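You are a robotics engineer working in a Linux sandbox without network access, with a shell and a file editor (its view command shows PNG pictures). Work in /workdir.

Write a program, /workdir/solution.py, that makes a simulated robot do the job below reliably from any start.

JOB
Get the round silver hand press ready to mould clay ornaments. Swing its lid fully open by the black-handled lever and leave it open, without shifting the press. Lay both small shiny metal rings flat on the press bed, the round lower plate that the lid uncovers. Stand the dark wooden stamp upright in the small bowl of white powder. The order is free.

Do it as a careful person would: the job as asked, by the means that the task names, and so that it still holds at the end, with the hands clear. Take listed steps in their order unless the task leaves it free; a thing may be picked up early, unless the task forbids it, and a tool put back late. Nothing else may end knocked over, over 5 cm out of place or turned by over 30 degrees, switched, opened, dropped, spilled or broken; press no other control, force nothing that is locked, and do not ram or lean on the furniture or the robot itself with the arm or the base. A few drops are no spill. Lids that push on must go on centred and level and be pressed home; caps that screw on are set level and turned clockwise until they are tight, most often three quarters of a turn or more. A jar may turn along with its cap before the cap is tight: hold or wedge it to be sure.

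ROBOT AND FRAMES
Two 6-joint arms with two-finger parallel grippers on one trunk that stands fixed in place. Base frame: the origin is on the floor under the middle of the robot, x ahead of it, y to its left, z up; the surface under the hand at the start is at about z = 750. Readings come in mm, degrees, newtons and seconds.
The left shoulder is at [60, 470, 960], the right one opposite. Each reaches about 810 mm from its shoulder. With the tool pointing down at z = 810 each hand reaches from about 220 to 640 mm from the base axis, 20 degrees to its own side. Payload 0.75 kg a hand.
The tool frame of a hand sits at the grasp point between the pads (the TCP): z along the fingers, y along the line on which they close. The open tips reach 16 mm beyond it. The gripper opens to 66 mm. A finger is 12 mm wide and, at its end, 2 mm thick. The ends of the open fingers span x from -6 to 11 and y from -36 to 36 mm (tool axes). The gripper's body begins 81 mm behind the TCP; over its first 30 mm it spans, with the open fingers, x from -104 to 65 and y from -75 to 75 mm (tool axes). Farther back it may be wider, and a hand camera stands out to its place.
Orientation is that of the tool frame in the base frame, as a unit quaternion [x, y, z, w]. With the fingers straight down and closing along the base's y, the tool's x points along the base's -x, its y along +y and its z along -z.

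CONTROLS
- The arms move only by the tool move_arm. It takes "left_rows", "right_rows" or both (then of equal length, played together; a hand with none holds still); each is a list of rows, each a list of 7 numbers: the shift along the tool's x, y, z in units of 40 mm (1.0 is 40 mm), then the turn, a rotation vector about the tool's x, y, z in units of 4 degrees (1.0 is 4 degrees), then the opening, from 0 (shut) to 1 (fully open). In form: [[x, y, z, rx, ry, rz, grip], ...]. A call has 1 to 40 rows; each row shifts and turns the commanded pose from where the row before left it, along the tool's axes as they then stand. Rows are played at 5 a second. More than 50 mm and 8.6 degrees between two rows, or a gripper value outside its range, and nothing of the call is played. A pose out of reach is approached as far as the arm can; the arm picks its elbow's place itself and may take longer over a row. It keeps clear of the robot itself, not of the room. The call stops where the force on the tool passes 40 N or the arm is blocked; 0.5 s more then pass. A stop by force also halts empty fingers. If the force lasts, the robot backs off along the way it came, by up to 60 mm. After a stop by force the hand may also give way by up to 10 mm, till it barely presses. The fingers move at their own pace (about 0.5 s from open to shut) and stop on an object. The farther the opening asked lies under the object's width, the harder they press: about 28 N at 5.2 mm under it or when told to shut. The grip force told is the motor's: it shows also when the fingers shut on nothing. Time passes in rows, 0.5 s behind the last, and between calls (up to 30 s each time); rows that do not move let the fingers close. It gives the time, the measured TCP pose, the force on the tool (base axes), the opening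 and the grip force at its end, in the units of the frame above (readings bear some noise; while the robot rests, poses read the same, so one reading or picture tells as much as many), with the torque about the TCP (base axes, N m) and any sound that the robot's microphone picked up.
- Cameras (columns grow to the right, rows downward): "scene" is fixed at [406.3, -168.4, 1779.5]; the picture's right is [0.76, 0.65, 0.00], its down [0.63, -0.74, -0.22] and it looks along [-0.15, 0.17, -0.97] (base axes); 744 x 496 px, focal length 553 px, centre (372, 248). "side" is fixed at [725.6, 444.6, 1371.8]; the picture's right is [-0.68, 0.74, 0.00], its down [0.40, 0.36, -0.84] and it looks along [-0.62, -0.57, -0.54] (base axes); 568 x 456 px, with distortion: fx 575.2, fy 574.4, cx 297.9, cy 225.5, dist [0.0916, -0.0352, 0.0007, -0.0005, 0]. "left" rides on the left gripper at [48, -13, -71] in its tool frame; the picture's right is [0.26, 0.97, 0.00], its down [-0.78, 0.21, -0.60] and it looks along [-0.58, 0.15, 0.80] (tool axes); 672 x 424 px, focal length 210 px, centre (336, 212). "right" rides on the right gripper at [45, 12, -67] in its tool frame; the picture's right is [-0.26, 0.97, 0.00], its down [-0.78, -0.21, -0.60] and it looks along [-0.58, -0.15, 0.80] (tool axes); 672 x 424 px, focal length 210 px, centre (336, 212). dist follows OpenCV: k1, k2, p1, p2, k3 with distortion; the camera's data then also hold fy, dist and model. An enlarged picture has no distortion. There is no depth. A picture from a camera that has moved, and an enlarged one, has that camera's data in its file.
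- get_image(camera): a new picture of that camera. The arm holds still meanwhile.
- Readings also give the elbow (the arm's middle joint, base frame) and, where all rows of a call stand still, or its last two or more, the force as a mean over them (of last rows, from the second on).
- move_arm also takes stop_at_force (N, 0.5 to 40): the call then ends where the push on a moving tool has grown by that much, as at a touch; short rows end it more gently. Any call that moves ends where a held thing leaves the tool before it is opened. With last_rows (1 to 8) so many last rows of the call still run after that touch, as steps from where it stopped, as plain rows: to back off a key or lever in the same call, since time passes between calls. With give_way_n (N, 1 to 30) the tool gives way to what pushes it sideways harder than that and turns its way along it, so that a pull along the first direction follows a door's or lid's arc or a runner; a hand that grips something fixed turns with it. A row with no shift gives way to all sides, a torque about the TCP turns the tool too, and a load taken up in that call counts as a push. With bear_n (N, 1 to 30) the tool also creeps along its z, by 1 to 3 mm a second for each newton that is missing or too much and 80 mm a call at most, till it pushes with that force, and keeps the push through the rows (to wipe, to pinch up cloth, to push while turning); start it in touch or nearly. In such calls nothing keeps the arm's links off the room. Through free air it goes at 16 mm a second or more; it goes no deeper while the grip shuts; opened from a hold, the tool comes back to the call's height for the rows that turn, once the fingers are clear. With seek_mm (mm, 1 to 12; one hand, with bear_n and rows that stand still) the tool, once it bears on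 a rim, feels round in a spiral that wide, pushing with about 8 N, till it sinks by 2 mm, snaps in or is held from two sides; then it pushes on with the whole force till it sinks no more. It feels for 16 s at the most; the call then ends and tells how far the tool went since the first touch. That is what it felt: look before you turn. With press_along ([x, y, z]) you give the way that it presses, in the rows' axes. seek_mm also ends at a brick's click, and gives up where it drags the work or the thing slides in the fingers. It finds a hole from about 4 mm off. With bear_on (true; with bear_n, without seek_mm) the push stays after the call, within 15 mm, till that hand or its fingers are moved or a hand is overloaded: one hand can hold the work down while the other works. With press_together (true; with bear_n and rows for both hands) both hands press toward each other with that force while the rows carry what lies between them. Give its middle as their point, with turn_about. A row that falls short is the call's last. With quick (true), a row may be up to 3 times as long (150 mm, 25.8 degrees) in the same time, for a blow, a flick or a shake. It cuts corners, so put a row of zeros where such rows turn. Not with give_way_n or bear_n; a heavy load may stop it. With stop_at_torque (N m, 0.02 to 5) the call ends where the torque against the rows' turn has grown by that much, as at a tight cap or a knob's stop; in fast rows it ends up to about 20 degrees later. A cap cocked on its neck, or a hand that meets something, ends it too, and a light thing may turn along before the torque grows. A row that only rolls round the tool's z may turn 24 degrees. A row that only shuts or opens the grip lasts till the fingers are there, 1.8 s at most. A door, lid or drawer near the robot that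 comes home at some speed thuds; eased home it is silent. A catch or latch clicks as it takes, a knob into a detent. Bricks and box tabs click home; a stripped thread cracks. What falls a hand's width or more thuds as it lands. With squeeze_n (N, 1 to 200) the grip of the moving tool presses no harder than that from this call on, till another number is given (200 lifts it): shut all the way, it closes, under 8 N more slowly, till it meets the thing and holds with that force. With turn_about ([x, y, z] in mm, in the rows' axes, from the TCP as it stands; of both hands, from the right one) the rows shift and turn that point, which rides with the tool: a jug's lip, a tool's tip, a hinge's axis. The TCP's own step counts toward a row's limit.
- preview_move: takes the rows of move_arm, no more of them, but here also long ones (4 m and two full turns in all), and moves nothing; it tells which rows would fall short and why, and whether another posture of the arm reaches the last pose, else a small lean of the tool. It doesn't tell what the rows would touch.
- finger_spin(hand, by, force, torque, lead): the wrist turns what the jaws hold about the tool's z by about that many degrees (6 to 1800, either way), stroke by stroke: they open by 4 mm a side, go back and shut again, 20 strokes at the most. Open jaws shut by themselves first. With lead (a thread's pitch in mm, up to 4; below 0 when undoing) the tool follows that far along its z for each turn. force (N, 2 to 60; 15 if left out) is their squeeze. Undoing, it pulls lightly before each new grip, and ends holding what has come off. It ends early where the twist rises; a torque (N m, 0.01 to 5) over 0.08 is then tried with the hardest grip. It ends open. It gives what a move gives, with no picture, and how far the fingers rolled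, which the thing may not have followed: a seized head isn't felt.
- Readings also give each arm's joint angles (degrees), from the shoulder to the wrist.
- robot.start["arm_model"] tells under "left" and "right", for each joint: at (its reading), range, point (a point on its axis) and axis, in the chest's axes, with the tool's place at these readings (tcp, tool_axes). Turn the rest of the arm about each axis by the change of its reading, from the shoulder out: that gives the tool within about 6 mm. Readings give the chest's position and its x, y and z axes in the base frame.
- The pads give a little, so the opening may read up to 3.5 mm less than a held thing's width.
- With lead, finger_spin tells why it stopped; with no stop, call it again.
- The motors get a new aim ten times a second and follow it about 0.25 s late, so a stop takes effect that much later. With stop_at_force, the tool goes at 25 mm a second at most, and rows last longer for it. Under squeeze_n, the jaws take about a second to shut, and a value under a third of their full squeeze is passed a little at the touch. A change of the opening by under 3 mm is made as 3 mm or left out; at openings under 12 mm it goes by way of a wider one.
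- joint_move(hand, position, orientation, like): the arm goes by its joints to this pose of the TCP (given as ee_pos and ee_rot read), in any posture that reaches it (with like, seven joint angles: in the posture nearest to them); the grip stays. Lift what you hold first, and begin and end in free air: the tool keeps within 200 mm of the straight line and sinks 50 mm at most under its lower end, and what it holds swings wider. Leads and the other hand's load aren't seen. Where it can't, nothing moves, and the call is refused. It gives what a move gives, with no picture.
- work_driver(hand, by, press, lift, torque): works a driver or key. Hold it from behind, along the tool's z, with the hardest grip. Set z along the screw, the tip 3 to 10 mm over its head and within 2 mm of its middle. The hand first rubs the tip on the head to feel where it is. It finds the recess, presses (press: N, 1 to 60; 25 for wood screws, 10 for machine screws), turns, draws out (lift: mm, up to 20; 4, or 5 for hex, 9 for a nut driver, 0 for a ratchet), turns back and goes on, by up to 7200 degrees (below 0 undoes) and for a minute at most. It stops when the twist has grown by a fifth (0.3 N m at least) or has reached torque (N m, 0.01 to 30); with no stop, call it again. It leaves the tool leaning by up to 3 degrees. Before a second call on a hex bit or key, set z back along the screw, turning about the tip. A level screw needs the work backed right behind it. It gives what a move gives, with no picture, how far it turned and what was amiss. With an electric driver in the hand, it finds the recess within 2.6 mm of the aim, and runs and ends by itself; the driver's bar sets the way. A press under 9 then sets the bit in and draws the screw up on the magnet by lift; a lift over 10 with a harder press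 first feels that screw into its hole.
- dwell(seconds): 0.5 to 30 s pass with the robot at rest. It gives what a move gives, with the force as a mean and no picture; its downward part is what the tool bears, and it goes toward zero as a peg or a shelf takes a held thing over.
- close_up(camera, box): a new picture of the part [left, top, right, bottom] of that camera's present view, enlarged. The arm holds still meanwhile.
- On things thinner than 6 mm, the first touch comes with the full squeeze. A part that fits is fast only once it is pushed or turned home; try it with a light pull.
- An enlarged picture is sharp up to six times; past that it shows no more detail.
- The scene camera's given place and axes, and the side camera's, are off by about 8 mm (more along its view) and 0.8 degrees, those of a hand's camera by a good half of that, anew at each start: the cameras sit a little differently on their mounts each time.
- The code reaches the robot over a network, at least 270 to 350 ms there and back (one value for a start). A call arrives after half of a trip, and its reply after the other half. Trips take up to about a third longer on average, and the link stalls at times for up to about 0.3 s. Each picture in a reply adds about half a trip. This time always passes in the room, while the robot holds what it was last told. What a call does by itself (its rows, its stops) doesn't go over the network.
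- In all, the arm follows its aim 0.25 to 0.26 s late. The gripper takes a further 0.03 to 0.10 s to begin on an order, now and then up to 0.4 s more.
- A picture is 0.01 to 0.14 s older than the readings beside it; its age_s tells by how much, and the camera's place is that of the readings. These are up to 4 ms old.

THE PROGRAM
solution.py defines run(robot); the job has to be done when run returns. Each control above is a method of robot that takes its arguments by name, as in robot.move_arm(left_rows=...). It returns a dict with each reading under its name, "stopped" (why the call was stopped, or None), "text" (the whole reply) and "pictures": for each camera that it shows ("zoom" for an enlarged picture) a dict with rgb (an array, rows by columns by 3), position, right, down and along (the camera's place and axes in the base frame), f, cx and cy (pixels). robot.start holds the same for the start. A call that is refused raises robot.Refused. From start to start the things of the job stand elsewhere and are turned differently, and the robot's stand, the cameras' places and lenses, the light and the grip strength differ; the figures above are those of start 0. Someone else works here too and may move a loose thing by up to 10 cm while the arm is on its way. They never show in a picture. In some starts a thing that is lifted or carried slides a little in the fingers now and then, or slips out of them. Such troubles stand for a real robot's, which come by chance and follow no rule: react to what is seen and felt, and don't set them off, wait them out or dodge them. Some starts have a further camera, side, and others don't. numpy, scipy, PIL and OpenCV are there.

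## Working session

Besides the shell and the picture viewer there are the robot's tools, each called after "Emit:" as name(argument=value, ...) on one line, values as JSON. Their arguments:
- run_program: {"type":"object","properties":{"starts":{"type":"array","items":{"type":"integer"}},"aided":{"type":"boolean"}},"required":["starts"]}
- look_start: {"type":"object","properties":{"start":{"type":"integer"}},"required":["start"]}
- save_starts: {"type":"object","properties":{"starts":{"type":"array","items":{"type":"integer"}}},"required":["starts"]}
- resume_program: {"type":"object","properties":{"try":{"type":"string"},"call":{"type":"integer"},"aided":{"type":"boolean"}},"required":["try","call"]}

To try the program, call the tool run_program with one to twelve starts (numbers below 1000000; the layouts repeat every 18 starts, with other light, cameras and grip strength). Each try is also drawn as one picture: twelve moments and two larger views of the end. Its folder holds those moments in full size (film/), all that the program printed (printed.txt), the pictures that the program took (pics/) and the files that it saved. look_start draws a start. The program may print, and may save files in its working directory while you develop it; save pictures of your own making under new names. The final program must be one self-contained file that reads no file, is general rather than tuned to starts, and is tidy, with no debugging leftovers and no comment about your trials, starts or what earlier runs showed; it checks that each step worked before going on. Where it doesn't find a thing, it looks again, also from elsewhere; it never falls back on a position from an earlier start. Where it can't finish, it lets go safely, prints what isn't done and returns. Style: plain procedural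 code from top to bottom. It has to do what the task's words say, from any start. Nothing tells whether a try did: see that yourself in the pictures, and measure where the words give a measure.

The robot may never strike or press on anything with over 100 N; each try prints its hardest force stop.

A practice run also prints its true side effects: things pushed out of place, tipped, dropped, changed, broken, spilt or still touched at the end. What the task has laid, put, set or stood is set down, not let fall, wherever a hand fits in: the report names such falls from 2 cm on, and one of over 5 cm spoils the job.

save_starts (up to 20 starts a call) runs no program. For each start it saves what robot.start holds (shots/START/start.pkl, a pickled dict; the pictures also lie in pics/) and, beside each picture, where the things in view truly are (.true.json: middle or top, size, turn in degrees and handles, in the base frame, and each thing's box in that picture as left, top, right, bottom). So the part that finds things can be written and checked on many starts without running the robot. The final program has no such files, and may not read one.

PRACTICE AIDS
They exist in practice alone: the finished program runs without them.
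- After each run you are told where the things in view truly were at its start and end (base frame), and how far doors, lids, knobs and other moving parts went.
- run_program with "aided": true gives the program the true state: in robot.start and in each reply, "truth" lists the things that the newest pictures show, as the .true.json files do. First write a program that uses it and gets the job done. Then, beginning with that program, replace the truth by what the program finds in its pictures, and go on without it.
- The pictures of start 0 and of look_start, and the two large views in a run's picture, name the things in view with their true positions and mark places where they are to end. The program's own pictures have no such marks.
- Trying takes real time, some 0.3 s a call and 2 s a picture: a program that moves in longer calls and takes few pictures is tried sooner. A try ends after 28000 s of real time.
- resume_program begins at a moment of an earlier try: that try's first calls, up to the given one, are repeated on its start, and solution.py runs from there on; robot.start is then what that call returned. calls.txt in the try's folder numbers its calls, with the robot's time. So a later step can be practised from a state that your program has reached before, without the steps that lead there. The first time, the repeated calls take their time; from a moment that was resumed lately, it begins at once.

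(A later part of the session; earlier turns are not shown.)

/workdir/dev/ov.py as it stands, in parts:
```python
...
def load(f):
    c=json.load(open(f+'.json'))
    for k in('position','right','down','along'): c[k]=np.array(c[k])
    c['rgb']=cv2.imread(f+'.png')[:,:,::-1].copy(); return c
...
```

```bash
cd /workdir; cat > dev/k2.py <<'E'
import numpy as np, cv2, pickle, sys
from scipy.spatial.transform import Rotation as Rot
np.set_printoptions(precision=1,suppress=True,linewidth=220)
JOINTS=[0,1,3,4,5,6]
def rot(v): return cv2.Rodrigues(np.radians(np.asarray(v,float)))[0]
def turn_of(R): return Rot.from_matrix(R).as_rotvec(degrees=True)
def make_arm(start,h):
    m=start['arm_model'][h]; o=np.array(start['chest position']); C=np.array(start['chest axes']).T
    ax=np.array(m['axis'])[JOINTS]@C.T
    return dict(hand=h,axis=ax/np.linalg.norm(ax,axis=1)[:,None],point=np.array(m['point'])[JOINTS]@C.T+o,at=np.array(m['at'])[JOINTS],range=np.array(m['range'])[JOINTS],tcp=C@m['tcp']+o,axes=Rot.from_matrix(C@np.array(m['tool_axes']).T).as_matrix())
def forward(a,q):
    M,t,A,P=np.eye(3),np.zeros(3),[],[]
    for ax,p,d in zip(a['axis'],a['point'],q-a['at']):
        A.append(M@ax);P.append(M@p+t); R=rot(ax*d); t=t+M@(p-R@p); M=M@R
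    p=M@a['tcp']+t; A=np.array(A)
    return p,M@a['axes'],np.hstack([np.radians(np.cross(A,p-np.array(P))),A]).T
def inverse(a,p,R,q):
    q=np.array(q,float)
    for i in range(60):
        p0,R0,J=forward(a,q); e=np.r_[p-p0,turn_of(R@R0.T)]
        if abs(e).max()<.005: return q
        d=np.linalg.solve(J.T@J+1e-4*np.eye(6),J.T@e); q+=d/max(1,abs(d).max()/15)
    return None
def pose(r,h): return np.array(r[h+'_ee_pos'],float), Rot.from_quat(r[h+'_ee_rot']).as_matrix()
E
python3 - <<'E'
import sys; sys.path.insert(0,'dev')
from k2 import *
np.set_printoptions(precision=2)
for st in(0,1,12):
    S=pickle.load(open(f'shots/{st}/start.pkl','rb'))
    for h in('right','left'):
        a=make_arm(S,h); last=a['at']; print(st,h)
        for cam,r,cmd,c,_ in pickle.load(open(f'runs/005_start{st}/log.pkl','rb')):
            if cam!=h: continue
            qr=np.array(r[h+'_joint angles'])[JOINTS]; q=inverse(a,*pose(r,h),qr); qc=inverse(a,*cmd[h],qr)
            if qc is None: print('no ik'); continue
            print(np.round(q-last).astype(int),'lag',qc-q,'J',forward(a,q)[2][2,1:3],'rd',abs(q-qr).max().round(2)); last=q
E
```

```text
0 right
[-20   2  32   1 -34 -60] lag [ 0.38  0.83 -0.99 -0.49  0.2   0.35] J [-7.24 -5.01] rd 0.12
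[ 14   0   5   0 -21   0] lag [ 0.24  0.49 -0.23 -0.09  0.22  0.31] J [-7.99 -5.78] rd 0.07
[ 12  15 -24   0   0   0] lag [ 0.01  0.49 -0.75  0.08  0.45 -0.01] J [-9.97 -6.59] rd 0.15
[-11   4  -7   0  -2   0] lag [-0.16  0.62 -0.32 -0.08 -0.64  0.21] J [-10.56  -6.87] rd 0.12
[-2  1  3  0 15  0] lag [-0.54  0.14  0.89 -0.14 -0.24 -0.17] J [-9.49 -5.72] rd 0.09
[-16 -36  55   0  -8  -1] lag [-0.09 -1.15  0.92 -0.29 -0.18  0.51] J [-5.2  -4.36] rd 0.11
[ 20  13 -31 -10   0  30] lag [ 0.17  0.73 -1.08 -0.1   0.65  0.14] J [-8.14 -6.15] rd 0.1
[ 13   4   9 -43  -2  69] lag [-0.19  0.4   0.28  0.5   0.1  -0.89] J [-7.92 -5.6 ] rd 0.09
[  2   9  -7   0   1 -88] lag [-0.08  0.75 -0.69  0.34  0.21 -0.62] J [-8.42 -5.41] rd 0.08
[ -6  -5   9 -29 -26  39] lag [-0.36 -1.41  0.44 -0.75 -0.44  0.82] J [-9.36 -6.72] rd 0.09
[ 4 -2 -2 29 26 48] lag [-0.44 -1.38 -0.54  0.18  0.2  -0.14] J [-7.84 -5.37] rd 0.04
[ 0  2 -3  0  0 75] lag [ 0.15  1.37 -0.62 -0.28 -0.13 16.78] J [-8.11 -5.46] rd 0.16
[ -1  -2   1   2   1 -91] lag [ 0.44 -1.2   1.54 -1.13 -0.36 15.42] J [-7.97 -5.51] rd 0.07
0 left
[-21 -16  58   1 -43 -61] lag [ 0.26  1.23 -0.82 -0.49 -0.36 -0.14] J [-7.22 -5.03] rd 0.12
[ 13   0   6   0 -21  -1] lag [ 0.53  0.97 -0.32 -0.51  0.24  0.44] J [-7.99 -5.82] rd 0.07
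[ 12  15 -25  -1   0   1] lag [ 0.19  0.42 -0.22  0.13  0.09 -0.12] J [-9.99 -6.61] rd 0.14
[-11   5  -7   0  -3   0] lag [-0.12  0.09  0.4  -0.05 -0.67 -0.13] J [-10.61  -6.89] rd 0.09
[-3  1  4  0 15  0] lag [-0.24  0.27  0.49 -0.07  0.22 -0.16] J [-9.49 -5.73] rd 0.12
[-16 -36  55   1  -8  -1] lag [ 0.15 -0.35 -0.09 -0.79  0.65  0.55] J [-5.16 -4.38] rd 0.1
[ 20  13 -32 -10   1  30] lag [ 0.33  0.85 -0.75 -0.63  0.29  0.36] J [-8.14 -6.17] rd 0.12
[ 13   4  10 -44  -3  69] lag [ 0.04  0.99 -0.05  0.41  0.31 -0.6 ] J [-7.9  -5.63] rd 0.11
[  2   9  -7   0   1 -88] lag [ 0.16  0.9  -0.64 -0.    0.05 -0.29] J [-8.41 -5.41] rd 0.13
[ -6  -5   9 -30 -26  40] lag [-0.28 -1.49  0.48 -0.23 -0.61 -0.06] J [-9.36 -6.72] rd 0.17
[ 4 -2 -2 30 26 48] lag [-0.12 -1.17 -0.69  0.48  0.25 -0.62] J [-7.84 -5.38] rd 0.15
[ 1  2 -3  0  0 78] lag [ 0.28  1.44 -0.63 -0.4  -0.28 14.14] J [-8.1  -5.46] rd 0.08
[ -1  -2   1   2   0 -94] lag [ 0.4  -1.21  1.75 -1.28 -0.45 15.45] J [-7.98 -5.52] rd 0.19
1 right
[-19   3  35   1 -38 -59] lag [-0.29  1.37 -1.68 -0.27  0.28 -0.23] J [-7.18 -5.  ] rd 0.1
[ 13   0   5   0 -20   0] lag [ 0.19  0.75 -0.04 -0.24 -0.29  0.18] J [-7.98 -5.79] rd 0.1
[ 12  14 -23   0  -1   1] lag [-0.15  1.01 -1.33  0.25  0.35 -0.42] J [-9.92 -6.58] rd 0.2
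[-11   5  -7   0  -3  -1] lag [-0.2   0.17 -0.26 -0.17 -0.49  0.16] J [-10.57  -6.85] rd 0.15
[-3  1  3  0 15  0] lag [-0.22  0.07  0.58 -0.07 -0.17 -0.03] J [-9.47 -5.7 ] rd 0.09
[-16 -36  55   0  -8   0] lag [-0.15 -0.81  0.27 -0.43  0.17  0.3 ] J [-5.16 -4.34] rd 0.11
[ 20  13 -32 -10   1  29] lag [ 0.1   0.54 -0.28 -0.45  0.11  0.43] J [-8.17 -6.17] rd 0.16
[ 12   3  10 -43  -3  68] lag [ 0.26  1.    0.18 -0.45  0.44  0.3 ] J [-7.91 -5.64] rd 0.06
[  2  10  -8  -1   1 -87] lag [-0.01  0.37  0.1  -0.27 -0.22 -0.01] J [-8.45 -5.41] rd 0.06
[ -6  -5  10 -29 -27  40] lag [-0.36 -1.68  0.62 -1.16 -0.52  0.95] J [-9.36 -6.7 ] rd 0.06
[ 4 -2 -2 29 26 48] lag [-0.28 -1.37 -0.41 -0.19 -0.1   0.31] J [-7.83 -5.35] rd 0.11
[ 0  2 -3 -1  0 78] lag [ 0.28  1.39 -0.92 -0.45 -0.1  14.93] J [-8.08 -5.43] rd 0.11
[ -1  -2   1   2   1 -93] lag [ 0.25 -1.27  1.73 -1.38 -0.7  15.79] J [-7.96 -5.5 ] rd 0.08
1 left
[-20   0  34   1 -35 -60] lag [ 0.29  0.26  0.13 -0.8  -0.49  0.13] J [-7.29 -5.02] rd 0.1
[ 14   0   6   0 -21   0] lag [ 0.14 -0.17  0.54 -0.47 -0.21 -0.17] J [-8.03 -5.76] rd 0.06
[ 11  14 -24  -1   0   0] lag [ 0.13  0.38 -0.27  0.26 -0.15 -0.3 ] J [-9.97 -6.59] rd 0.07
[-11   4  -6   1  -3   0] lag [-0.14  0.67 -0.59 -0.24 -0.49  0.15] J [-10.54  -6.86] rd 0.07
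[-3  1  2  0 15  0] lag [ 0.13  0.33  0.96 -0.37 -0.21  0.32] J [-9.5  -5.75] rd 0.05
[-15 -36  55   0  -8   0] lag [-0.49 -0.85  0.34 -0.86  0.15 -0.16] J [-5.16 -4.34] rd 0.13
[ 19  13 -32 -11   0  29] lag [ 0.25  0.57 -0.92 -0.18  0.39  0.03] J [-8.13 -6.14] rd 0.09
[ 12   3   9 -43  -3  68] lag [ 0.4   0.83  0.29 -0.4   0.54  0.23] J [-7.93 -5.64] rd 0.09
[  2   9  -7  -1   2 -87] lag [-0.06  0.64 -0.17 -0.08 -0.32 -0.23] J [-8.43 -5.41] rd 0.08
[ -6  -5   9 -28 -27  39] lag [-0.33 -1.75  1.02 -1.5  -0.67  1.19] J [-9.38 -6.72] rd 0.1
[ 4 -2 -1 29 26 48] lag [-0.16 -1.26 -0.45 -0.18  0.16 -0.27] J [-7.84 -5.37] rd 0.1
[ 1  2 -3  0  0 75] lag [ 0.21  1.3  -0.63 -0.55 -0.18 17.25] J [-8.1  -5.45] rd 0.21
[ -1  -2   1   1   1 -90] lag [ 0.18 -1.28  1.68 -1.05 -0.62 15.11] J [-7.97 -5.5 ] rd 0.08
12 right
[-20   4  28   0 -33 -60] lag [ 0.09  0.7  -0.55 -0.34 -0.03 -0.09] J [-7.26 -5.02] rd 0.06
[ 14   0   5   0 -20   0] lag [ 0.25 -0.14  0.74 -0.42 -0.75  0.18] J [-8.02 -5.76] rd 0.17
[ 11  14 -24   0   0   0] lag [ 0.16  0.2   0.47 -0.02 -0.9   0.28] J [-9.98 -6.59] rd 0.16
[-11   4  -5   0  -4   0] lag [-0.17  0.62 -0.37 -0.19 -0.44  0.4 ] J [-10.56  -6.88] rd 0.09
[-3  0  3  0 15  0] lag [-0.28  0.99 -0.06 -0.33  0.15  0.26] J [-9.45 -5.74] rd 0.14
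[-16 -35  54   0  -7   0] lag [-0.03 -0.61  0.19 -0.64 -0.13  0.39] J [-5.13 -4.34] rd 0.1
[ 20  13 -32 -11   1  30] lag [ 0.09  0.5  -0.32 -0.11 -0.06  0.06] J [-8.16 -6.16] rd 0.14
[ 13   3  10 -43  -3  68] lag [ 0.03  0.78  0.36 -0.03  0.1   0.08] J [-7.92 -5.63] rd 0.1
[  2   9  -7   0   1 -88] lag [ 0.1   0.52  0.05 -0.31 -0.19  0.16] J [-8.45 -5.42] rd 0.09
[ -6  -5  10 -30 -27  40] lag [-0.1  -1.42  0.26 -0.23 -0.18  0.48] J [-9.36 -6.72] rd 0.06
[ 4 -2 -2 30 26 48] lag [-0.34 -1.31 -0.71  0.42  0.21 -0.22] J [-7.83 -5.36] rd 0.1
[ 0  2 -4  0  0 77] lag [ 0.28  1.4  -0.41 -0.89 -0.28 14.77] J [-8.1  -5.46] rd 0.17
[ -1  -2   1   1   0 -93] lag [ 0.38 -1.43  1.82 -1.21 -0.46 15.08] J [-7.98 -5.51] rd 0.16
12 left
[-21 -14  56   0 -43 -61] lag [ 0.31  1.27 -1.38 -0.49  0.16 -0.19] J [-7.2  -5.01] rd 0.11
[ 14   0   4   0 -20   0] lag [ 0.06  0.76  0.59 -0.23 -0.51 -0.06] J [-8.03 -5.84] rd 0.12
[ 11  15 -24   0   0   0] lag [ 0.17  0.88 -0.45  0.08 -0.35 -0.44] J [-9.95 -6.6 ] rd 0.22
[-11   5  -6   0  -4   0] lag [-0.18  0.62 -0.51 -0.27 -0.19 -0.09] J [-10.57  -6.88] rd 0.08
[-2  1  3  0 15  0] lag [-0.42  0.58  0.41  0.02  0.09 -0.26] J [-9.48 -5.74] rd 0.15
[-16 -36  55   1  -8   0] lag [-0.06 -0.85  0.15 -0.82  0.43  0.25] J [-5.16 -4.34] rd 0.08
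[ 20  13 -33 -10   1  29] lag [ 0.37  0.55 -0.12 -0.42 -0.26  0.5 ] J [-8.16 -6.16] rd 0.2
[ 13   3  10 -43  -3  68] lag [ 0.27  0.85  0.48 -0.25  0.13  0.13] J [-7.93 -5.64] rd 0.19
[  2   9  -7   0   1 -87] lag [ 0.18  0.55 -0.11 -0.36 -0.25 -0.12] J [-8.43 -5.4 ] rd 0.06
[ -6  -5  10 -29 -28  39] lag [ 0.09 -1.31  0.53 -0.96  0.24  0.98] J [-9.38 -6.75] rd 0.11
[ 4 -2 -2 29 27 48] lag [-0.22 -1.27 -0.43  0.23 -0.05  0.11] J [-7.84 -5.37] rd 0.13
[ 1  2 -3  0  0 78] lag [ 0.28  1.44 -0.68 -0.46 -0.26 14.32] J [-8.09 -5.45] rd 0.08
[ -1  -2   1   1   0 -93] lag [ 0.36 -1.06  1.61 -1.04 -0.44 14.77] J [-7.97 -5.52] rd 0.12
```

```bash
cd /workdir; cat dev/k2.py > solution.py; cat >> solution.py <<'E'
DOWN=np.diag([-1.,1,-1])
def frame(az,tilt,roll=0): return rot([0,0,az])@rot([0,-tilt,0])@DOWN@rot([0,0,roll])
def read(a,r):
    a['r']={k:v for k,v in r.items() if k not in('pictures','truth')}; a['q']=inverse(a,*pose(r,a['hand']),np.array(r[a['hand']+'_joint angles'])[JOINTS])
def rows(a,qs,g):
    out=[]; p0,R0,_=forward(a,a['cmd'])
    for q in qs:
        p,R,_=forward(a,q); out.append([float(v) for v in(*(R0.T@(p-p0)/40),*(turn_of(R0.T@R)/4),g)]); p0,R0=p,R
    a['cmd']=qs[-1]; return out
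def line(a,p,R,q,step,n=0):
    p0,R0,_=forward(a,q); rv=turn_of(R0.T@R); n=max(n,int(np.ceil(1.57*max(np.linalg.norm(p-p0)/step,np.linalg.norm(rv)/8))),2); qs=[]
    for t in (1-np.cos(np.pi*np.arange(1,n+1)/n))/2:
        q=inverse(a,p0+t*(p-p0),R0@rot(rv*t),q); qs.append(q)
    return qs
VIEWS={'right':[(270,-330,950,0,0),(300,-260,900,-10,28),(400,-280,930,95,10),(380,-60,950,60,10),(380,-150,930,-45,15),(260,-150,950,0,0),(255,30,940,20,10),(290,-80,880,35,10),(330,-500,1080,0,0)],
 'left':[(270,200,950,0,0),(400,260,930,-95,10),(380,60,950,-60,10),(380,150,930,45,15),(255,30,950,-10,5),(310,20,910,-25,28),(330,380,1080,-15,0)]}
def run(robot):
    A={h:make_arm(robot.start,h) for h in('left','right')}; log=[]; fr=[]
    for h,a in A.items():
        read(a,robot.start); a['cmd']=a['q'].copy(); log.append((h,a['r'],a['q'],robot.start['pictures'][h]))
    def go(h,p,R,step=45,n=0,g=1):
        a=A[h]; q0=a['q']; qs=line(a,np.array(p,float),R,a['cmd'],step,n); r=robot.move_arm(**{h+'_rows':rows(a,qs,g)}); read(a,r)
        fr.append((h,q0,a['q'],a['cmd'],len(qs),step,r[h+'_ft_force'],r['time']))
        if r['stopped']: print('stopped',r['stopped'])
    go('left',[330,380,1080],frame(-15,0))
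    rng=np.random.default_rng(1)
    for h in('right','left'):
        a=A[h]
        for v in VIEWS[h][:-1]:
            go(h,v[:3],frame(*v[3:])); log.append((h,a['r'],a['q'],robot.get_image(camera=h)['pictures'][h]))
        s=1 if h=='right' else -1
        for base,az,tilt in(((330,-280*s,900),35*s,15),((400,10*s,920),50*s,30))[h=='left':]:
            go(h,base,frame(az,tilt))
            for k in range(14):
                go(h,np.array(base)+rng.uniform(-30,30,3),frame(az,tilt)@rot(rng.uniform(-6,6,3)),step=(8,16)[k%2])
        v=VIEWS[h][-1]; go(h,v[:3],frame(*v[3:]))
    pickle.dump((log,fr),open('log.pkl','wb'))
E
python3 - <<'E'
exec(open('/workdir/solution.py').read())
S=pickle.load(open('/workdir/shots/0/start.pkl','rb'))
for h in VIEWS:
    a=make_arm(S,h); q=a['at']
    for v in VIEWS[h]:
        qs=line(a,np.array(v[:3],float),frame(*v[3:]),q,45); q=qs[-1]; print(h,v,len(qs),q,np.min(qs,0)[4])
E
```

```text
right (270, -330, 950, 0, 0) 10 [ 33.7 -15.8 128.4   0.   67.5  33.6] 67.48115866758093
right (300, -260, 900, -10, 28) 6 [ 56.8  -4.5 133.1 -36.9  45.9  91.7] 45.93164364365562
right (400, -280, 930, 95, 10) 21 [ 24.4   8.3 105.6  10.5  63.2 -75.2] 36.24202941569224
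right (380, -60, 950, 60, 10) 8 [51.5 27.3 72.8  1.6 70.1 -9. ] 62.60400135416566
right (380, -150, 930, -45, 15) 21 [ 51.5  22.5  85.2 -15.4  74.5 100.9] 66.14101185545813
right (260, -150, 950, 0, 0) 10 [ 58.    6.9 102.8   0.   70.4  57.9] 70.01165818874716
right (255, 30, 940, 20, 10) 7 [71.6 34.  63.4 -8.  76.5 53. ] 70.32479394005554
right (290, -80, 880, 35, 10) 5 [61.4 20.  98.8 -5.6 52.4 29.4] 52.366112669789885
right (330, -500, 1080, 0, 0) 17 [ -6.3 -16.4 103.5  -0.   93.   -6.4] 52.45054054285192
left (270, 200, 950, 0, 0) 8 [ 52.1   0.6 110.8   0.   68.6  52. ] 68.63217879583989
left (400, 260, 930, -95, 10) 19 [ 27.1   9.8 103.4  10.3  63.3 -72.3] 61.50997527579064
left (380, 60, 950, -60, 10) 8 [51.4 27.3 72.7  1.6 70.1 -9. ] 62.975780963518936
left (380, 150, 930, 45, 15) 21 [ 51.5  22.5  85.2 -15.4  74.6 100.9] 66.15535848920725
left (255, 30, 950, -10, 5) 11 [67.8 24.3 77.1 -4.3 75.9 58.7] 73.70891592857232
left (310, 20, 910, -25, 28) 6 [ 68.1  22.7  92.4 -26.1  46.8  58. ] 46.778260047557566
left (330, 380, 1080, -15, 0) 14 [ 18.4 -14.  101.3  -0.   92.8   3.4] 46.939951268594506
```

Emit:
run_program(starts=[0,3,5,8,10,17], aided=true)

```text
start 0: the program ran to its end; ended at 164 s after 76 calls; force stops 0; side effects: none; picture: runs/006_start0/film.png
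truly, at the start (base frame, mm): press lid middle [410.0, 28.0, 786.0], turned to -0.0 degrees (shut 0.0, open 105.0); small ring form middle [256.0, 101.0, 762.0], turned -167.0 degrees; press bed top [410.0, 40.0, 771.0], turned 0.0 degrees; middle ring form middle [254.0, -59.0, 762.0], turned -120.0 degrees; flower clay stamp middle [233.0, -192.0, 773.0], turned 11.0 degrees; chalk bowl top [317.0, -297.0, 754.0], turned 106.0 degrees; hand press middle [410.0, 12.0, 771.0], turned 0.0 degrees; chalk powder bowl middle [317.0, -297.0, 768.0], turned 106.0 degrees
truly, at the end (base frame, mm): press lid middle [410.0, 28.0, 786.0], turned to -0.0 degrees (shut 0.0, open 105.0); small ring form middle [256.0, 101.0, 762.0], turned -167.0 degrees; press bed top [410.0, 40.0, 771.0], turned 0.0 degrees; middle ring form middle [254.0, -59.0, 762.0], turned -120.0 degrees; flower clay stamp middle [233.0, -192.0, 773.0], turned 11.0 degrees; chalk bowl top [317.0, -297.0, 754.0], turned 106.0 degrees; chalk powder bowl middle [317.0, -297.0, 768.0], turned 106.0 degrees; wheel head middle [630.0, -475.0, 815.0], turned to 0.0 degrees (shut 0.0, open 360.0); small steel bowl middle [618.0, 448.0, 768.0], turned -90.0 degrees; banding wheel middle [630.0, -475.0, 773.0], turned -90.0 degrees
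truly, parts that move: press lid turns from 0 (shut) to 105 (open) degrees: -0 at the start, -0 to -0 on the way, -0 at the end; right table drawer slides from 0 (shut) to 320 (open) mm: 0 at the start, 0 to 0 on the way, 0 at the end; wheel head turns from 0 (shut) to 360 (open) degrees: 0 at the start, 0 to 0 on the way, 0 at the end; socket switch turns from -8 (shut) to 8 (open) degrees: 8 at the start, 8 to 8 on the way, 8 at the end; left table drawer slides from 0 (shut) to 320 (open) mm: 0 at the start, 0 to 0 on the way, 0 at the end

start 3: the program ran to its end; ended at 164 s after 76 calls; force stops 0; side effects: none; picture: runs/006_start3/film.png
truly, at the start (base frame, mm): press lid middle [460.0, -22.0, 786.0], turned to -0.0 degrees (shut 0.0, open 105.0); small ring form middle [305.0, 2.0, 762.0], turned -110.0 degrees; press bed top [460.0, -10.0, 771.0], turned 0.0 degrees; middle ring form middle [318.0, -125.0, 762.0], turned -6.0 degrees; flower clay stamp middle [289.0, -231.0, 773.0], turned 66.0 degrees; chalk bowl top [395.0, -379.0, 754.0], turned 74.0 degrees; chalk powder bowl middle [395.0, -379.0, 768.0], turned 74.0 degrees; hand press middle [460.0, -38.0, 771.0], turned 0.0 degrees
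truly, at the end (base frame, mm): press lid middle [460.0, -22.0, 786.0], turned to -0.0 degrees (shut 0.0, open 105.0); small ring form middle [305.0, 2.0, 762.0], turned -110.0 degrees; press bed top [460.0, -10.0, 771.0], turned 0.0 degrees; middle ring form middle [318.0, -125.0, 762.0], turned -6.0 degrees; flower clay stamp middle [289.0, -231.0, 773.0], turned 66.0 degrees; chalk bowl top [395.0, -379.0, 754.0], turned 74.0 degrees; chalk powder bowl middle [395.0, -379.0, 768.0], turned 74.0 degrees; wheel head middle [680.0, -525.0, 815.0], turned to 0.0 degrees (shut 0.0, open 360.0)
truly, parts that move: press lid turns from 0 (shut) to 105 (open) degrees: -0 at the start, -0 to -0 on the way, -0 at the end; right table drawer slides from 0 (shut) to 320 (open) mm: 0 at the start, 0 to 0 on the way, 0 at the end; wheel head turns from 0 (shut) to 360 (open) degrees: 0 at the start, 0 to 0 on the way, 0 at the end; left table drawer slides from 0 (shut) to 320 (open) mm: 0 at the start, 0 to 0 on the way, 0 at the end

start 5: the program ran to its end; ended at 165 s after 76 calls; force stops 0; side effects: none; picture: runs/006_start5/film.png
truly, at the start (base frame, mm): press lid middle [410.0, -22.0, 786.0], turned to -0.0 degrees (shut 0.0, open 105.0); small ring form middle [236.0, 92.0, 762.0], turned -172.0 degrees; press bed top [410.0, -10.0, 771.0], turned 0.0 degrees; middle ring form middle [262.0, -83.0, 762.0], turned -156.0 degrees; flower clay stamp middle [265.0, -317.0, 773.0], turned -154.0 degrees; chalk bowl top [385.0, -392.0, 754.0], turned -88.0 degrees; string lights lead middle [378.0, 635.0, 1170.0]; socket switch middle [300.0, 633.0, 1022.0], turned to 8.0 degrees (shut -8.0, open 8.0); chalk powder bowl middle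 [385.0, -392.0, 768.0], turned -88.0 degrees; small steel bowl middle [618.0, 398.0, 768.0], turned -90.0 degrees; tall vase middle [759.0, 538.0, 963.0], turned -90.0 degrees; hand press middle [410.0, -38.0, 771.0], turned 0.0 degrees
truly, at the end (base frame, mm): press lid middle [410.0, -22.0, 786.0], turned to -0.0 degrees (shut 0.0, open 105.0); small ring form middle [236.0, 92.0, 762.0], turned -172.0 degrees; press bed top [410.0, -10.0, 771.0], turned 0.0 degrees; middle ring form middle [262.0, -83.0, 762.0], turned -156.0 degrees; flower clay stamp middle [265.0, -317.0, 773.0], turned -154.0 degrees; chalk bowl top [385.0, -392.0, 754.0], turned -88.0 degrees; socket switch middle [300.0, 633.0, 1022.0], turned to 8.0 degrees (shut -8.0, open 8.0); chalk powder bowl middle [385.0, -392.0, 768.0], turned -88.0 degrees; wheel head middle [630.0, -525.0, 815.0], turned to 0.0 degrees (shut 0.0, open 360.0); small steel bowl middle [618.0, 398.0, 768.0], turned -90.0 degrees; banding wheel middle [630.0, -525.0, 773.0], turned -90.0 degrees
truly, parts that move: press lid turns from 0 (shut) to 105 (open) degrees: -0 at the start, -0 to -0 on the way, -0 at the end; socket switch turns from -8 (shut) to 8 (open) degrees: 8 at the start, 8 to 8 on the way, 8 at the end; wheel head turns from 0 (shut) to 360 (open) degrees: 0 at the start, 0 to 0 on the way, 0 at the end; right table drawer slides from 0 (shut) to 320 (open) mm: 0 at the start, 0 to 0 on the way, 0 at the end; left table drawer slides from 0 (shut) to 320 (open) mm: 0 at the start, 0 to 0 on the way, 0 at the end

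start 8: the program ran to its end; ended at 168 s after 76 calls; force stops 0; side effects: none; picture: runs/006_start8/film.png
truly, at the start (base frame, mm): press lid middle [410.0, 78.0, 786.0], turned to -0.0 degrees (shut 0.0, open 105.0); small ring form middle [256.0, 145.0, 762.0], turned 150.0 degrees; press bed top [410.0, 90.0, 771.0], turned 0.0 degrees; middle ring form middle [276.0, -62.0, 762.0], turned -92.0 degrees; flower clay stamp middle [282.0, -199.0, 773.0], turned -30.0 degrees; chalk bowl top [416.0, -300.0, 754.0], turned -91.0 degrees; hand press middle [410.0, 62.0, 771.0], turned 0.0 degrees; chalk powder bowl middle [416.0, -300.0, 768.0], turned -91.0 degrees
truly, at the end (base frame, mm): press lid middle [410.0, 78.0, 786.0], turned to -0.0 degrees (shut 0.0, open 105.0); small ring form middle [256.0, 145.0, 762.0], turned 150.0 degrees; press bed top [410.0, 90.0, 771.0], turned 0.0 degrees; middle ring form middle [276.0, -62.0, 762.0], turned -92.0 degrees; flower clay stamp middle [282.0, -199.0, 773.0], turned -30.0 degrees; chalk bowl top [416.0, -300.0, 754.0], turned -91.0 degrees; string lights plug middle [300.0, 735.0, 1110.0], turned 0.0 degrees; socket switch middle [300.0, 733.0, 1022.0], turned to 8.0 degrees (shut -8.0, open 8.0); string lights lead middle [378.0, 735.0, 1170.0]; chalk powder bowl middle [416.0, -300.0, 768.0], turned -91.0 degrees; wheel head middle [630.0, -425.0, 815.0], turned to 0.0 degrees (shut 0.0, open 360.0); hand press middle [410.0, 62.0, 771.0], turned 0.0 degrees; small steel bowl middle [618.0, 498.0, 768.0], turned -90.0 degrees; banding wheel middle [630.0, -425.0, 773.0], turned -90.0 degrees
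truly, parts that move: press lid turns from 0 (shut) to 105 (open) degrees: -0 at the start, -0 to -0 on the way, -0 at the end; socket switch turns from -8 (shut) to 8 (open) degrees: 8 at the start, 8 to 8 on the way, 8 at the end; right table drawer slides from 0 (shut) to 320 (open) mm: 0 at the start, 0 to 0 on the way, 0 at the end; wheel head turns from 0 (shut) to 360 (open) degrees: 0 at the start, 0 to 0 on the way, 0 at the end; left table drawer slides from 0 (shut) to 320 (open) mm: 0 at the start, 0 to 0 on the way, 0 at the end

start 10: the program ran to its end; ended at 162 s after 76 calls; force stops 0; side effects: none; picture: runs/006_start10/film.png
truly, at the start (base frame, mm): press lid middle [460.0, 78.0, 786.0], turned to -0.0 degrees (shut 0.0, open 105.0); small ring form middle [281.0, 44.0, 762.0], turned -138.0 degrees; press bed top [460.0, 90.0, 771.0], turned 0.0 degrees; middle ring form middle [309.0, -145.0, 762.0], turned -86.0 degrees; flower clay stamp middle [280.0, -55.0, 773.0], turned 152.0 degrees; chalk bowl top [435.0, -333.0, 754.0], turned -43.0 degrees; hand press middle [460.0, 62.0, 771.0], turned 0.0 degrees; chalk powder bowl middle [435.0, -333.0, 768.0], turned -43.0 degrees
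truly, at the end (base frame, mm): press lid middle [460.0, 78.0, 786.0], turned to -0.0 degrees (shut 0.0, open 105.0); small ring form middle [281.0, 44.0, 762.0], turned -138.0 degrees; press bed top [460.0, 90.0, 771.0], turned 0.0 degrees; middle ring form middle [309.0, -145.0, 762.0], turned -86.0 degrees; flower clay stamp middle [280.0, -55.0, 773.0], turned 152.0 degrees; chalk bowl top [435.0, -333.0, 754.0], turned -43.0 degrees; chalk powder bowl middle [435.0, -333.0, 768.0], turned -43.0 degrees; wheel head middle [680.0, -425.0, 815.0], turned to 0.0 degrees (shut 0.0, open 360.0); hand press middle [460.0, 62.0, 771.0], turned 0.0 degrees
truly, parts that move: press lid turns from 0 (shut) to 105 (open) degrees: -0 at the start, -0 to -0 on the way, -0 at the end; socket switch turns from -8 (shut) to 8 (open) degrees: 8 at the start, 8 to 8 on the way, 8 at the end; right table drawer slides from 0 (shut) to 320 (open) mm: 0 at the start, 0 to 0 on the way, 0 at the end; wheel head turns from 0 (shut) to 360 (open) degrees: 0 at the start, 0 to 0 on the way, 0 at the end; left table drawer slides from 0 (shut) to 320 (open) mm: 0 at the start, 0 to 0 on the way, 0 at the end

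start 17: the program ran to its end; ended at 164 s after 76 calls; force stops 0; side effects: none; picture: runs/006_start17/film.png
truly, at the start (base frame, mm): press lid middle [460.0, -22.0, 786.0], turned to -0.0 degrees (shut 0.0, open 105.0); small ring form middle [320.0, 89.0, 762.0], turned 0.0 degrees; press bed top [460.0, -10.0, 771.0], turned 0.0 degrees; middle ring form middle [327.0, -260.0, 762.0], turned -129.0 degrees; flower clay stamp middle [351.0, -386.0, 773.0], turned 154.0 degrees; chalk bowl top [441.0, -247.0, 754.0], turned -90.0 degrees; chalk powder bowl middle [441.0, -247.0, 768.0], turned -90.0 degrees; hand press middle [460.0, -38.0, 771.0], turned 0.0 degrees
truly, at the end (base frame, mm): press lid middle [460.0, -22.0, 786.0], turned to -0.0 degrees (shut 0.0, open 105.0); small ring form middle [320.0, 89.0, 762.0], turned 0.0 degrees; press bed top [460.0, -10.0, 771.0], turned 0.0 degrees; middle ring form middle [327.0, -260.0, 762.0], turned -129.0 degrees; flower clay stamp middle [351.0, -386.0, 773.0], turned 154.0 degrees; chalk bowl top [441.0, -247.0, 754.0], turned -90.0 degrees; string lights plug middle [350.0, 635.0, 1110.0], turned 0.0 degrees; socket switch middle [350.0, 633.0, 1022.0], turned to 8.0 degrees (shut -8.0, open 8.0); string lights lead middle [428.0, 635.0, 1170.0]; chalk powder bowl middle [441.0, -247.0, 768.0], turned -90.0 degrees; wheel head middle [680.0, -525.0, 815.0], turned to 0.0 degrees (shut 0.0, open 360.0)
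truly, parts that move: press lid turns from 0 (shut) to 105 (open) degrees: -0 at the start, -0 to -0 on the way, -0 at the end; socket switch turns from -8 (shut) to 8 (open) degrees: 8 at the start, 8 to 8 on the way, 8 at the end; right table drawer slides from 0 (shut) to 320 (open) mm: 0 at the start, 0 to 0 on the way, 0 at the end; wheel head turns from 0 (shut) to 360 (open) degrees: 0 at the start, 0 to 0 on the way, 0 at the end; left table drawer slides from 0 (shut) to 320 (open) mm: 0 at the start, 0 to 0 on the way, 0 at the end
```

```bash
cd /workdir; cat > dev/fric.py <<'E'
import sys; sys.path.insert(0,'dev')
from k2 import *
W,H=330,220; M=np.full((H*2*2,W*6,3),255,np.uint8)
cols=[(0,0,255),(0,160,0),(255,0,0),(0,160,200),(200,0,200),(0,0,0)]
for i,st in enumerate((0,3,5,8,10,17)):
    log,fr=pickle.load(open(f'runs/006_start{st}/log.pkl','rb'))
    for k,(h,q0,q,c,n,step,F,t) in enumerate(fr):
        if step>20: continue
        for j in range(6):
            row=(h=='left')*2+(step==16)
            x=j*W+W/2+np.clip((q-q0)[j],-15,15)*10; y=row*H+H/2-(c-q)[j]*50
            cv2.circle(M,(int(x),int(y)),2,cols[i],-1)
for j in range(6):
    for r in range(4):
        cv2.rectangle(M,(j*W,r*H),(j*W+W,r*H+H),(0,0,0)); cv2.line(M,(j*W+W//2,r*H),(j*W+W//2,r*H+H),(200,200,200))
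        for d in(-1,0,1): cv2.line(M,(j*W,r*H+H//2+50*d),(j*W+W,r*H+H//2+50*d),(200,200,200))
cv2.imwrite('dev/m1.png',M)
E
python3 dev/fric.py
```

```text
(no output)
```

View /workdir/dev/m1.png

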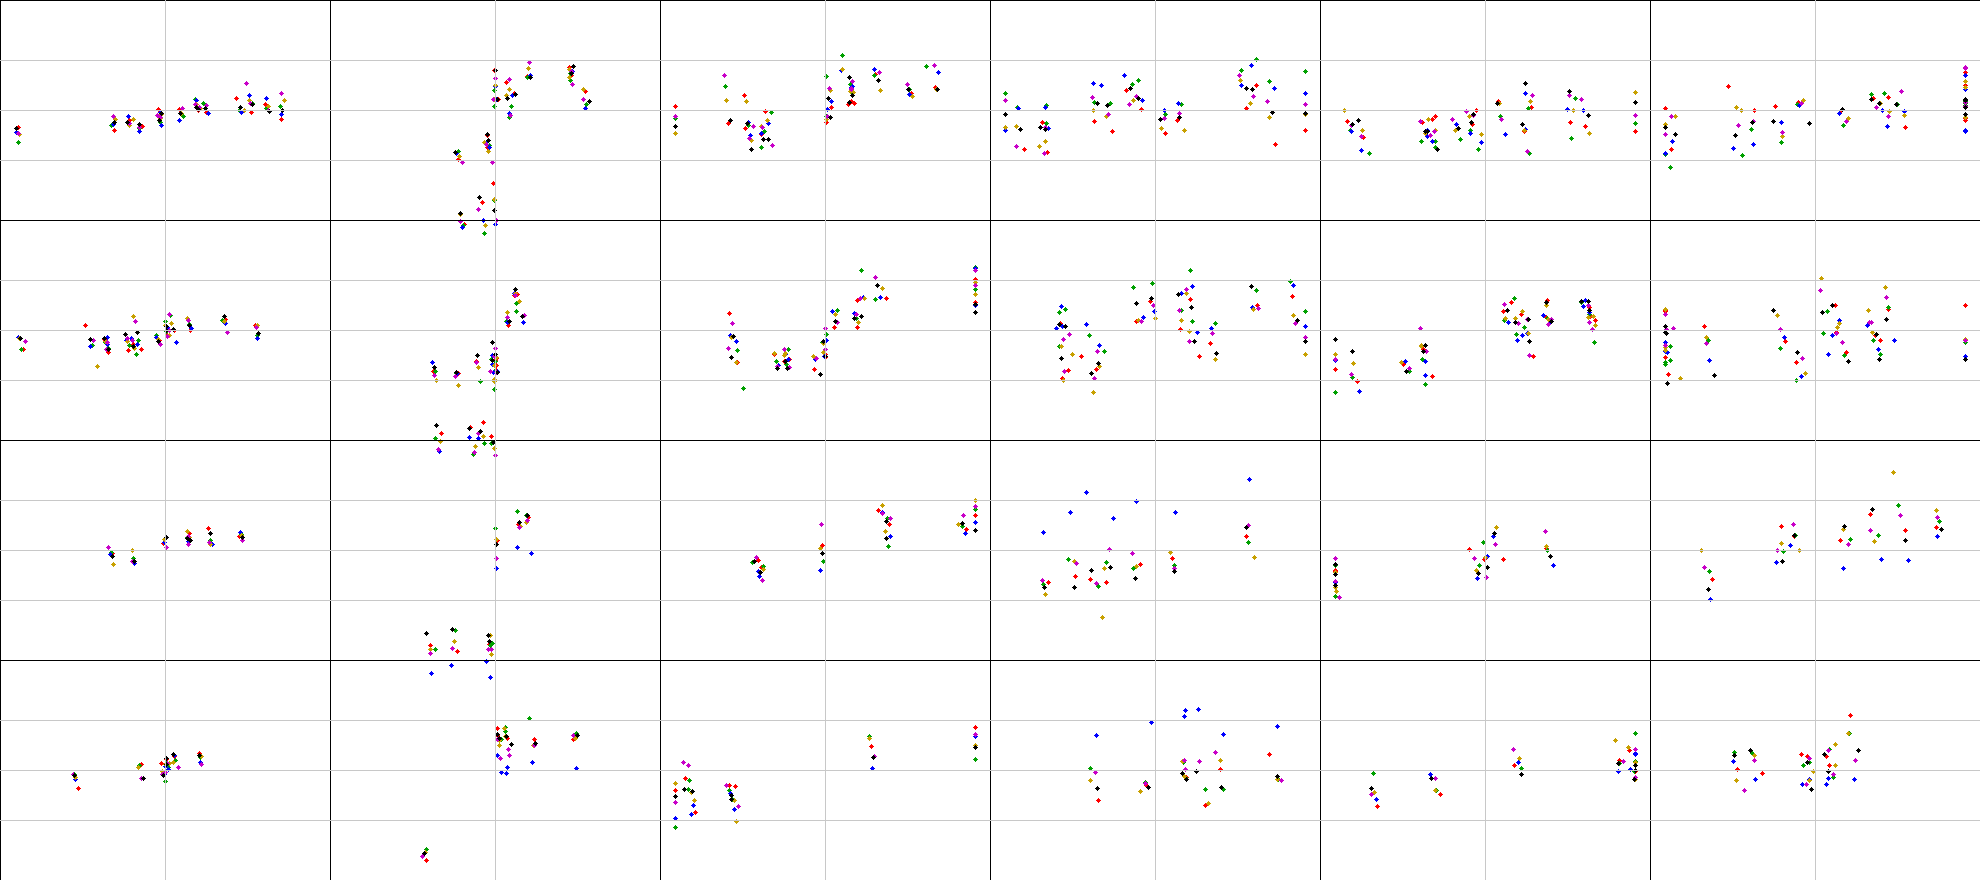

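```bash
cd /workdir; cat > dev/fric2.py <<'E'
import sys; sys.path.insert(0,'dev')
from k2 import *
np.set_printoptions(precision=2)
D=[]
for i,st in enumerate((0,3,5,8,10,17)):
    log,fr=pickle.load(open(f'runs/006_start{st}/log.pkl','rb')); S=pickle.load(open(f'shots/{st}/start.pkl','rb'))
    for k,(h,q0,q,c,n,step,F,t) in enumerate(fr):
        if step>20: continue
        a=make_arm(S,h); p,R,J=forward(a,q)
        D.append((2*i+(h=='left'),q-q0,c-q,J,R,q,step,k))
for j in range(6):
    X=[];y=[];K=[]
    for g,d,l,J,R,q,step,k in D:
        if abs(d[j])<.4: continue
        s=np.sign(d[j]); T=J[2,j]/10; oh=np.eye(12)[g]
        X.append(np.r_[s,s*abs(T),T,s*(step==16),oh]); y.append(l[j]); K.append(k)
    X=np.array(X);y=np.array(y);K=np.array(K); w=np.linalg.solve(X.T@X+1e-2*np.eye(16),X.T@y); e=y-X@w
    rep=np.concatenate([e[K==k]-e[K==k].mean() for k in set(K)])
    print(j,w[:4],'bias',w[4:],'rms',e.std().round(2),'within move',rep.std().round(2))
log,fr=pickle.load(open(f'runs/006_start0/log.pkl','rb')); a=make_arm(pickle.load(open(f'shots/0/start.pkl','rb')),'right')
for k,(h,q0,q,c,n,step,F,t) in enumerate(fr):
    if h=='right': print(k,n,step,q-q0,c-q,forward(a,q)[2][2,1].round(1),forward(a,c)[0]-forward(a,q)[0])
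E
python3 dev/fric2.py
```

```text
0 [ 0.17  0.    0.   -0.02] bias [-0.11  0.1  -0.12  0.09 -0.12  0.03 -0.09  0.06 -0.04  0.01 -0.1   0.06] rms 0.13 within move 0.11
1 [0.23 0.98 2.01 0.05] bias [1.18 1.38 0.99 1.52 1.05 0.81 1.1  1.38 1.07 1.25 1.19 1.45] rms 0.14 within move 0.12
2 [ 0.27  0.27 -2.28  0.08] bias [-1.33 -1.37 -1.23 -1.49 -1.24 -1.59 -1.28 -1.4  -1.21 -1.32 -1.45 -1.5 ] rms 0.24 within move 0.2
3 [ 0.28 -5.23 -0.53  0.01] bias [-0.18 -0.32  0.34 -0.28  0.25  0.86 -0.2  -0.35 -0.06 -0.12 -0.02 -0.33] rms 0.35 within move 0.2
4 [ 0.31 -0.54  2.81  0.1 ] bias [ 0.16  0.28 -0.02  0.33  0.06  0.22  0.21  0.31  0.18  0.33  0.27  0.24] rms 0.24 within move 0.2
5 [ 0.23 -0.01 -0.   -0.08] bias [-0.02  0.27 -0.29  0.26 -0.3  -0.21 -0.01  0.3   0.02  0.15 -0.17  0.19] rms 0.34 within move 0.27
1 10 45 [-25.67 -26.82  66.68   0.23 -39.65 -25.77] [-0.36 -0.69  0.01 -0.21 -0.02 -0.39] -4.4 [ 1.4 -1.8  3. ]
2 6 45 [ 22.54   9.46   4.45 -36.34 -21.31  56.86] [ 0.27  1.2   0.28 -0.77 -0.26  0.8 ] -5.4 [-0.8 -0.7 -6.9]
3 21 45 [ -32.05   13.31  -26.72   47.11   16.69 -166.26] [-0.15  0.69 -0.56 -0.49  0.31  0.2 ] -6.7 [ 2.5 -1.5 -2.2]
4 8 45 [ 26.79  18.82 -32.39  -9.14   6.7   66.13] [ 0.14  0.85 -0.95 -0.31  0.5   0.26] -9.0 [ 1.2  1.9 -2.6]
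5 21 45 [  0.31  -2.97  11.16 -16.87   4.69 109.95] [-0.12 -0.98  0.35 -0.44  0.28  0.19] -7.9 [ 0.6 -3.2  6.4]
6 10 45 [  6.26 -15.49  17.86  14.89  -4.1  -42.47] [ 0.09 -1.13  0.07  0.14  0.2  -0.3 ] -6.6 [-1.3 -0.1  7.1]
7 7 45 [ 13.44  25.38 -38.96  -7.97   6.17  -5.14] [ 0.26  0.62 -0.35  0.06  0.16 -0.08] -9.3 [-2.2  1.6 -3.9]
8 5 45 [ -9.61 -11.39  34.04   2.53 -23.33 -23.26] [-0.31 -1.94  0.98 -0.04 -0.63 -0.39] -7.9 [ 1.7 -1.9 10.7]
9 8 45 [-25.93 -26.    32.06   5.68 -12.87 -29.37] [-0.63 -1.16  0.09 -0.21  0.13 -0.3 ] -5.8 [ 2.6 -3.2  6.1]
10 7 8 [  7.14   3.28   0.11 -13.01  -5.21  16.87] [ 0.22  0.68 -0.26 -0.79 -0.19  0.76] -6.0 [ 1.31  1.13 -2.35]
11 5 16 [-14.11   0.16  -5.09  23.09  11.01 -30.67] [-0.39 -0.72 -0.5  -0.5   0.18  0.36] -5.9 [ 4.56 -1.45  6.48]
12 8 8 [ 10.09  -3.64   8.68 -10.76 -13.71  16.64] [ 0.11 -0.99  0.33 -0.85 -0.23  0.5 ] -5.8 [ 0.48 -0.79  4.29]
13 5 16 [-5.69 -6.13  0.01  5.51 10.59 -2.9 ] [-0.45 -0.83 -0.55 -0.28  0.28 -0.23] -5.3 [ 4.31 -0.76  7.02]
14 11 8 [-0.7   7.47 -6.31  1.03 -6.2  -1.64] [ 0.01  0.85 -0.5  -0.47 -0.25  0.14] -6.2 [ 3.1   0.79 -2.43]
15 5 16 [ 0.93 -3.7   3.23 -9.24  6.26  7.39] [-0.01 -0.87  0.06 -0.98  0.58  0.42] -5.6 [ 0.16 -2.85  4.21]
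16 8 8 [ 1.43 -0.75  2.69 12.02 -1.24 -8.7 ] [ 0.01 -0.51  0.18 -0.69 -0.3   0.47] -5.4 [ 1.18 -1.19  1.86]
17 5 16 [-2.37  0.11 -4.1  -7.36  2.61  2.19] [-0.4  -0.81 -0.63 -0.54  0.55 -0.06] -5.7 [ 4.08 -1.59  7.49]
18 9 8 [ 11.61  -0.72   2.99 -11.27  -4.98  20.4 ] [-0.19 -0.76  0.13 -0.25 -0.12 -0.17] -5.7 [ 1.27 -0.92  3.8 ]
19 5 16 [ -7.93  -1.9   -1.1    4.41  10.4  -15.52] [ 0.09 -0.64 -0.79 -0.53  0.46  0.39] -5.2 [3.68 1.39 7.21]
20 3 8 [-2.21 -0.1   0.61  2.24 -2.82 -6.03] [-0.33  0.78  0.05 -0.22 -0.29 -0.02] -5.3 [ 1.24 -1.87 -4.16]
21 4 16 [ 9.09  0.1   0.95 -8.69 -6.16 18.12] [ 0.1  -0.57  0.05 -0.82 -0.38  0.5 ] -5.6 [1.91 0.36 3.6 ]
22 9 8 [-14.67   7.68  -7.9   22.63   4.61 -25.87] [-0.35  0.7  -0.36 -0.41  0.05  0.04] -6.0 [ 2.79 -2.04 -2.53]
23 3 16 [ 6.07  1.96 -3.53 -5.86  1.81  2.09] [ 0.2   0.69 -0.58 -0.79  0.37  0.5 ] -6.2 [ 1.71  0.33 -1.68]
24 10 45 [ 21.24  30.27 -42.94  -9.57  -5.11  15.77] [-0.07  0.6  -0.42  0.46 -0.13 -0.59] -10.2 [ 0.8  1.8 -3.2]
25 8 8 [ -5.09  -1.21   2.34  10.18  -0.81 -14.32] [-0.4  -1.85  0.1   0.48 -0.   -0.78] -10.1 [ 2.68 -1.44 18.13]
26 3 16 [ 0.23  0.    3.26  3.6  -5.28 -1.82] [-0.11 -0.61  0.6   0.61 -0.93 -0.64] -10.1 [0.48 0.11 3.98]
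27 9 8 [  8.69   1.94  -5.93 -19.57   8.5   22.79] [-0.06  0.34 -0.03  0.18 -0.25 -0.21] -10.1 [ 0.36  0.49 -2.87]
28 6 16 [ -6.01   2.27  -8.7   10.3    3.62 -15.69] [-0.2   0.72 -0.65  0.49  0.31 -0.54] -10.6 [ 1.54  0.73 -3.68]
29 9 8 [ -3.59  -0.18  11.08   9.15 -12.19  -3.96] [-0.21 -1.47  0.44  0.02 -0.55  0.08] -10.3 [ 2.47 -0.71 13.21]
30 3 16 [ 2.59 -1.11  0.1  -9.47  6.2   6.54] [-0.01 -1.85 -0.49  0.12  0.25 -0.21] -10.0 [ 1.97  2.92 21.37]
31 10 8 [ 3.3   1.14 -9.64 -1.4   3.98  2.6 ] [-0.    0.54 -0.26  0.01 -0.42 -0.01] -10.6 [ 1.19  1.78 -3.21]
32 6 16 [  0.22  -5.35  18.36  -0.46 -12.75   3.17] [-0.13 -2.08  1.    0.56 -1.03 -0.46] -9.8 [ 0.08 -0.11 15.63]
33 14 8 [ -0.74   9.05 -26.22  -4.27  19.22   5.82] [-0.11  0.36  0.07 -0.42 -0.42  0.23] -10.8 [ 2.3  -0.52 -3.53]
34 5 16 [ -0.57  -2.4   18.08   2.5  -18.63 -11.01] [-0.21 -1.96  0.55  0.02 -0.79  0.07] -10.3 [ 2.78  0.52 18.12]
35 5 8 [ 3.1   0.32 -8.09 -6.08 10.02  7.35] [ 0.12  0.2   0.29 -0.23 -0.34  0.25] -10.5 [-0.94  0.11 -3.4 ]
36 4 16 [-3.13 -0.33  6.1  -1.83 -8.2   6.09] [-0.29 -2.12  0.62  0.17 -0.7  -0.11] -10.4 [ 2.5  -0.4  19.21]
37 10 8 [ 4.19 -3.06  5.01 -2.82  1.37  9.08] [-0.05 -2.29  0.71  0.4   0.17 -0.35] -10.0 [-1.03 -1.35 17.81]
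38 4 16 [ -3.66   1.31  -9.52  13.74   4.85 -14.61] [-0.41  0.09  0.34  0.68 -0.53 -0.9 ] -10.5 [ 2.22 -1.58 -2.31]
39 20 45 [-62.36 -48.8   30.19   2.28  50.66 -17.74] [ 0.79 -0.09 -1.05 -1.18  0.42  0.74] -4.7 [ 1.7 -0.6  5.9]
```

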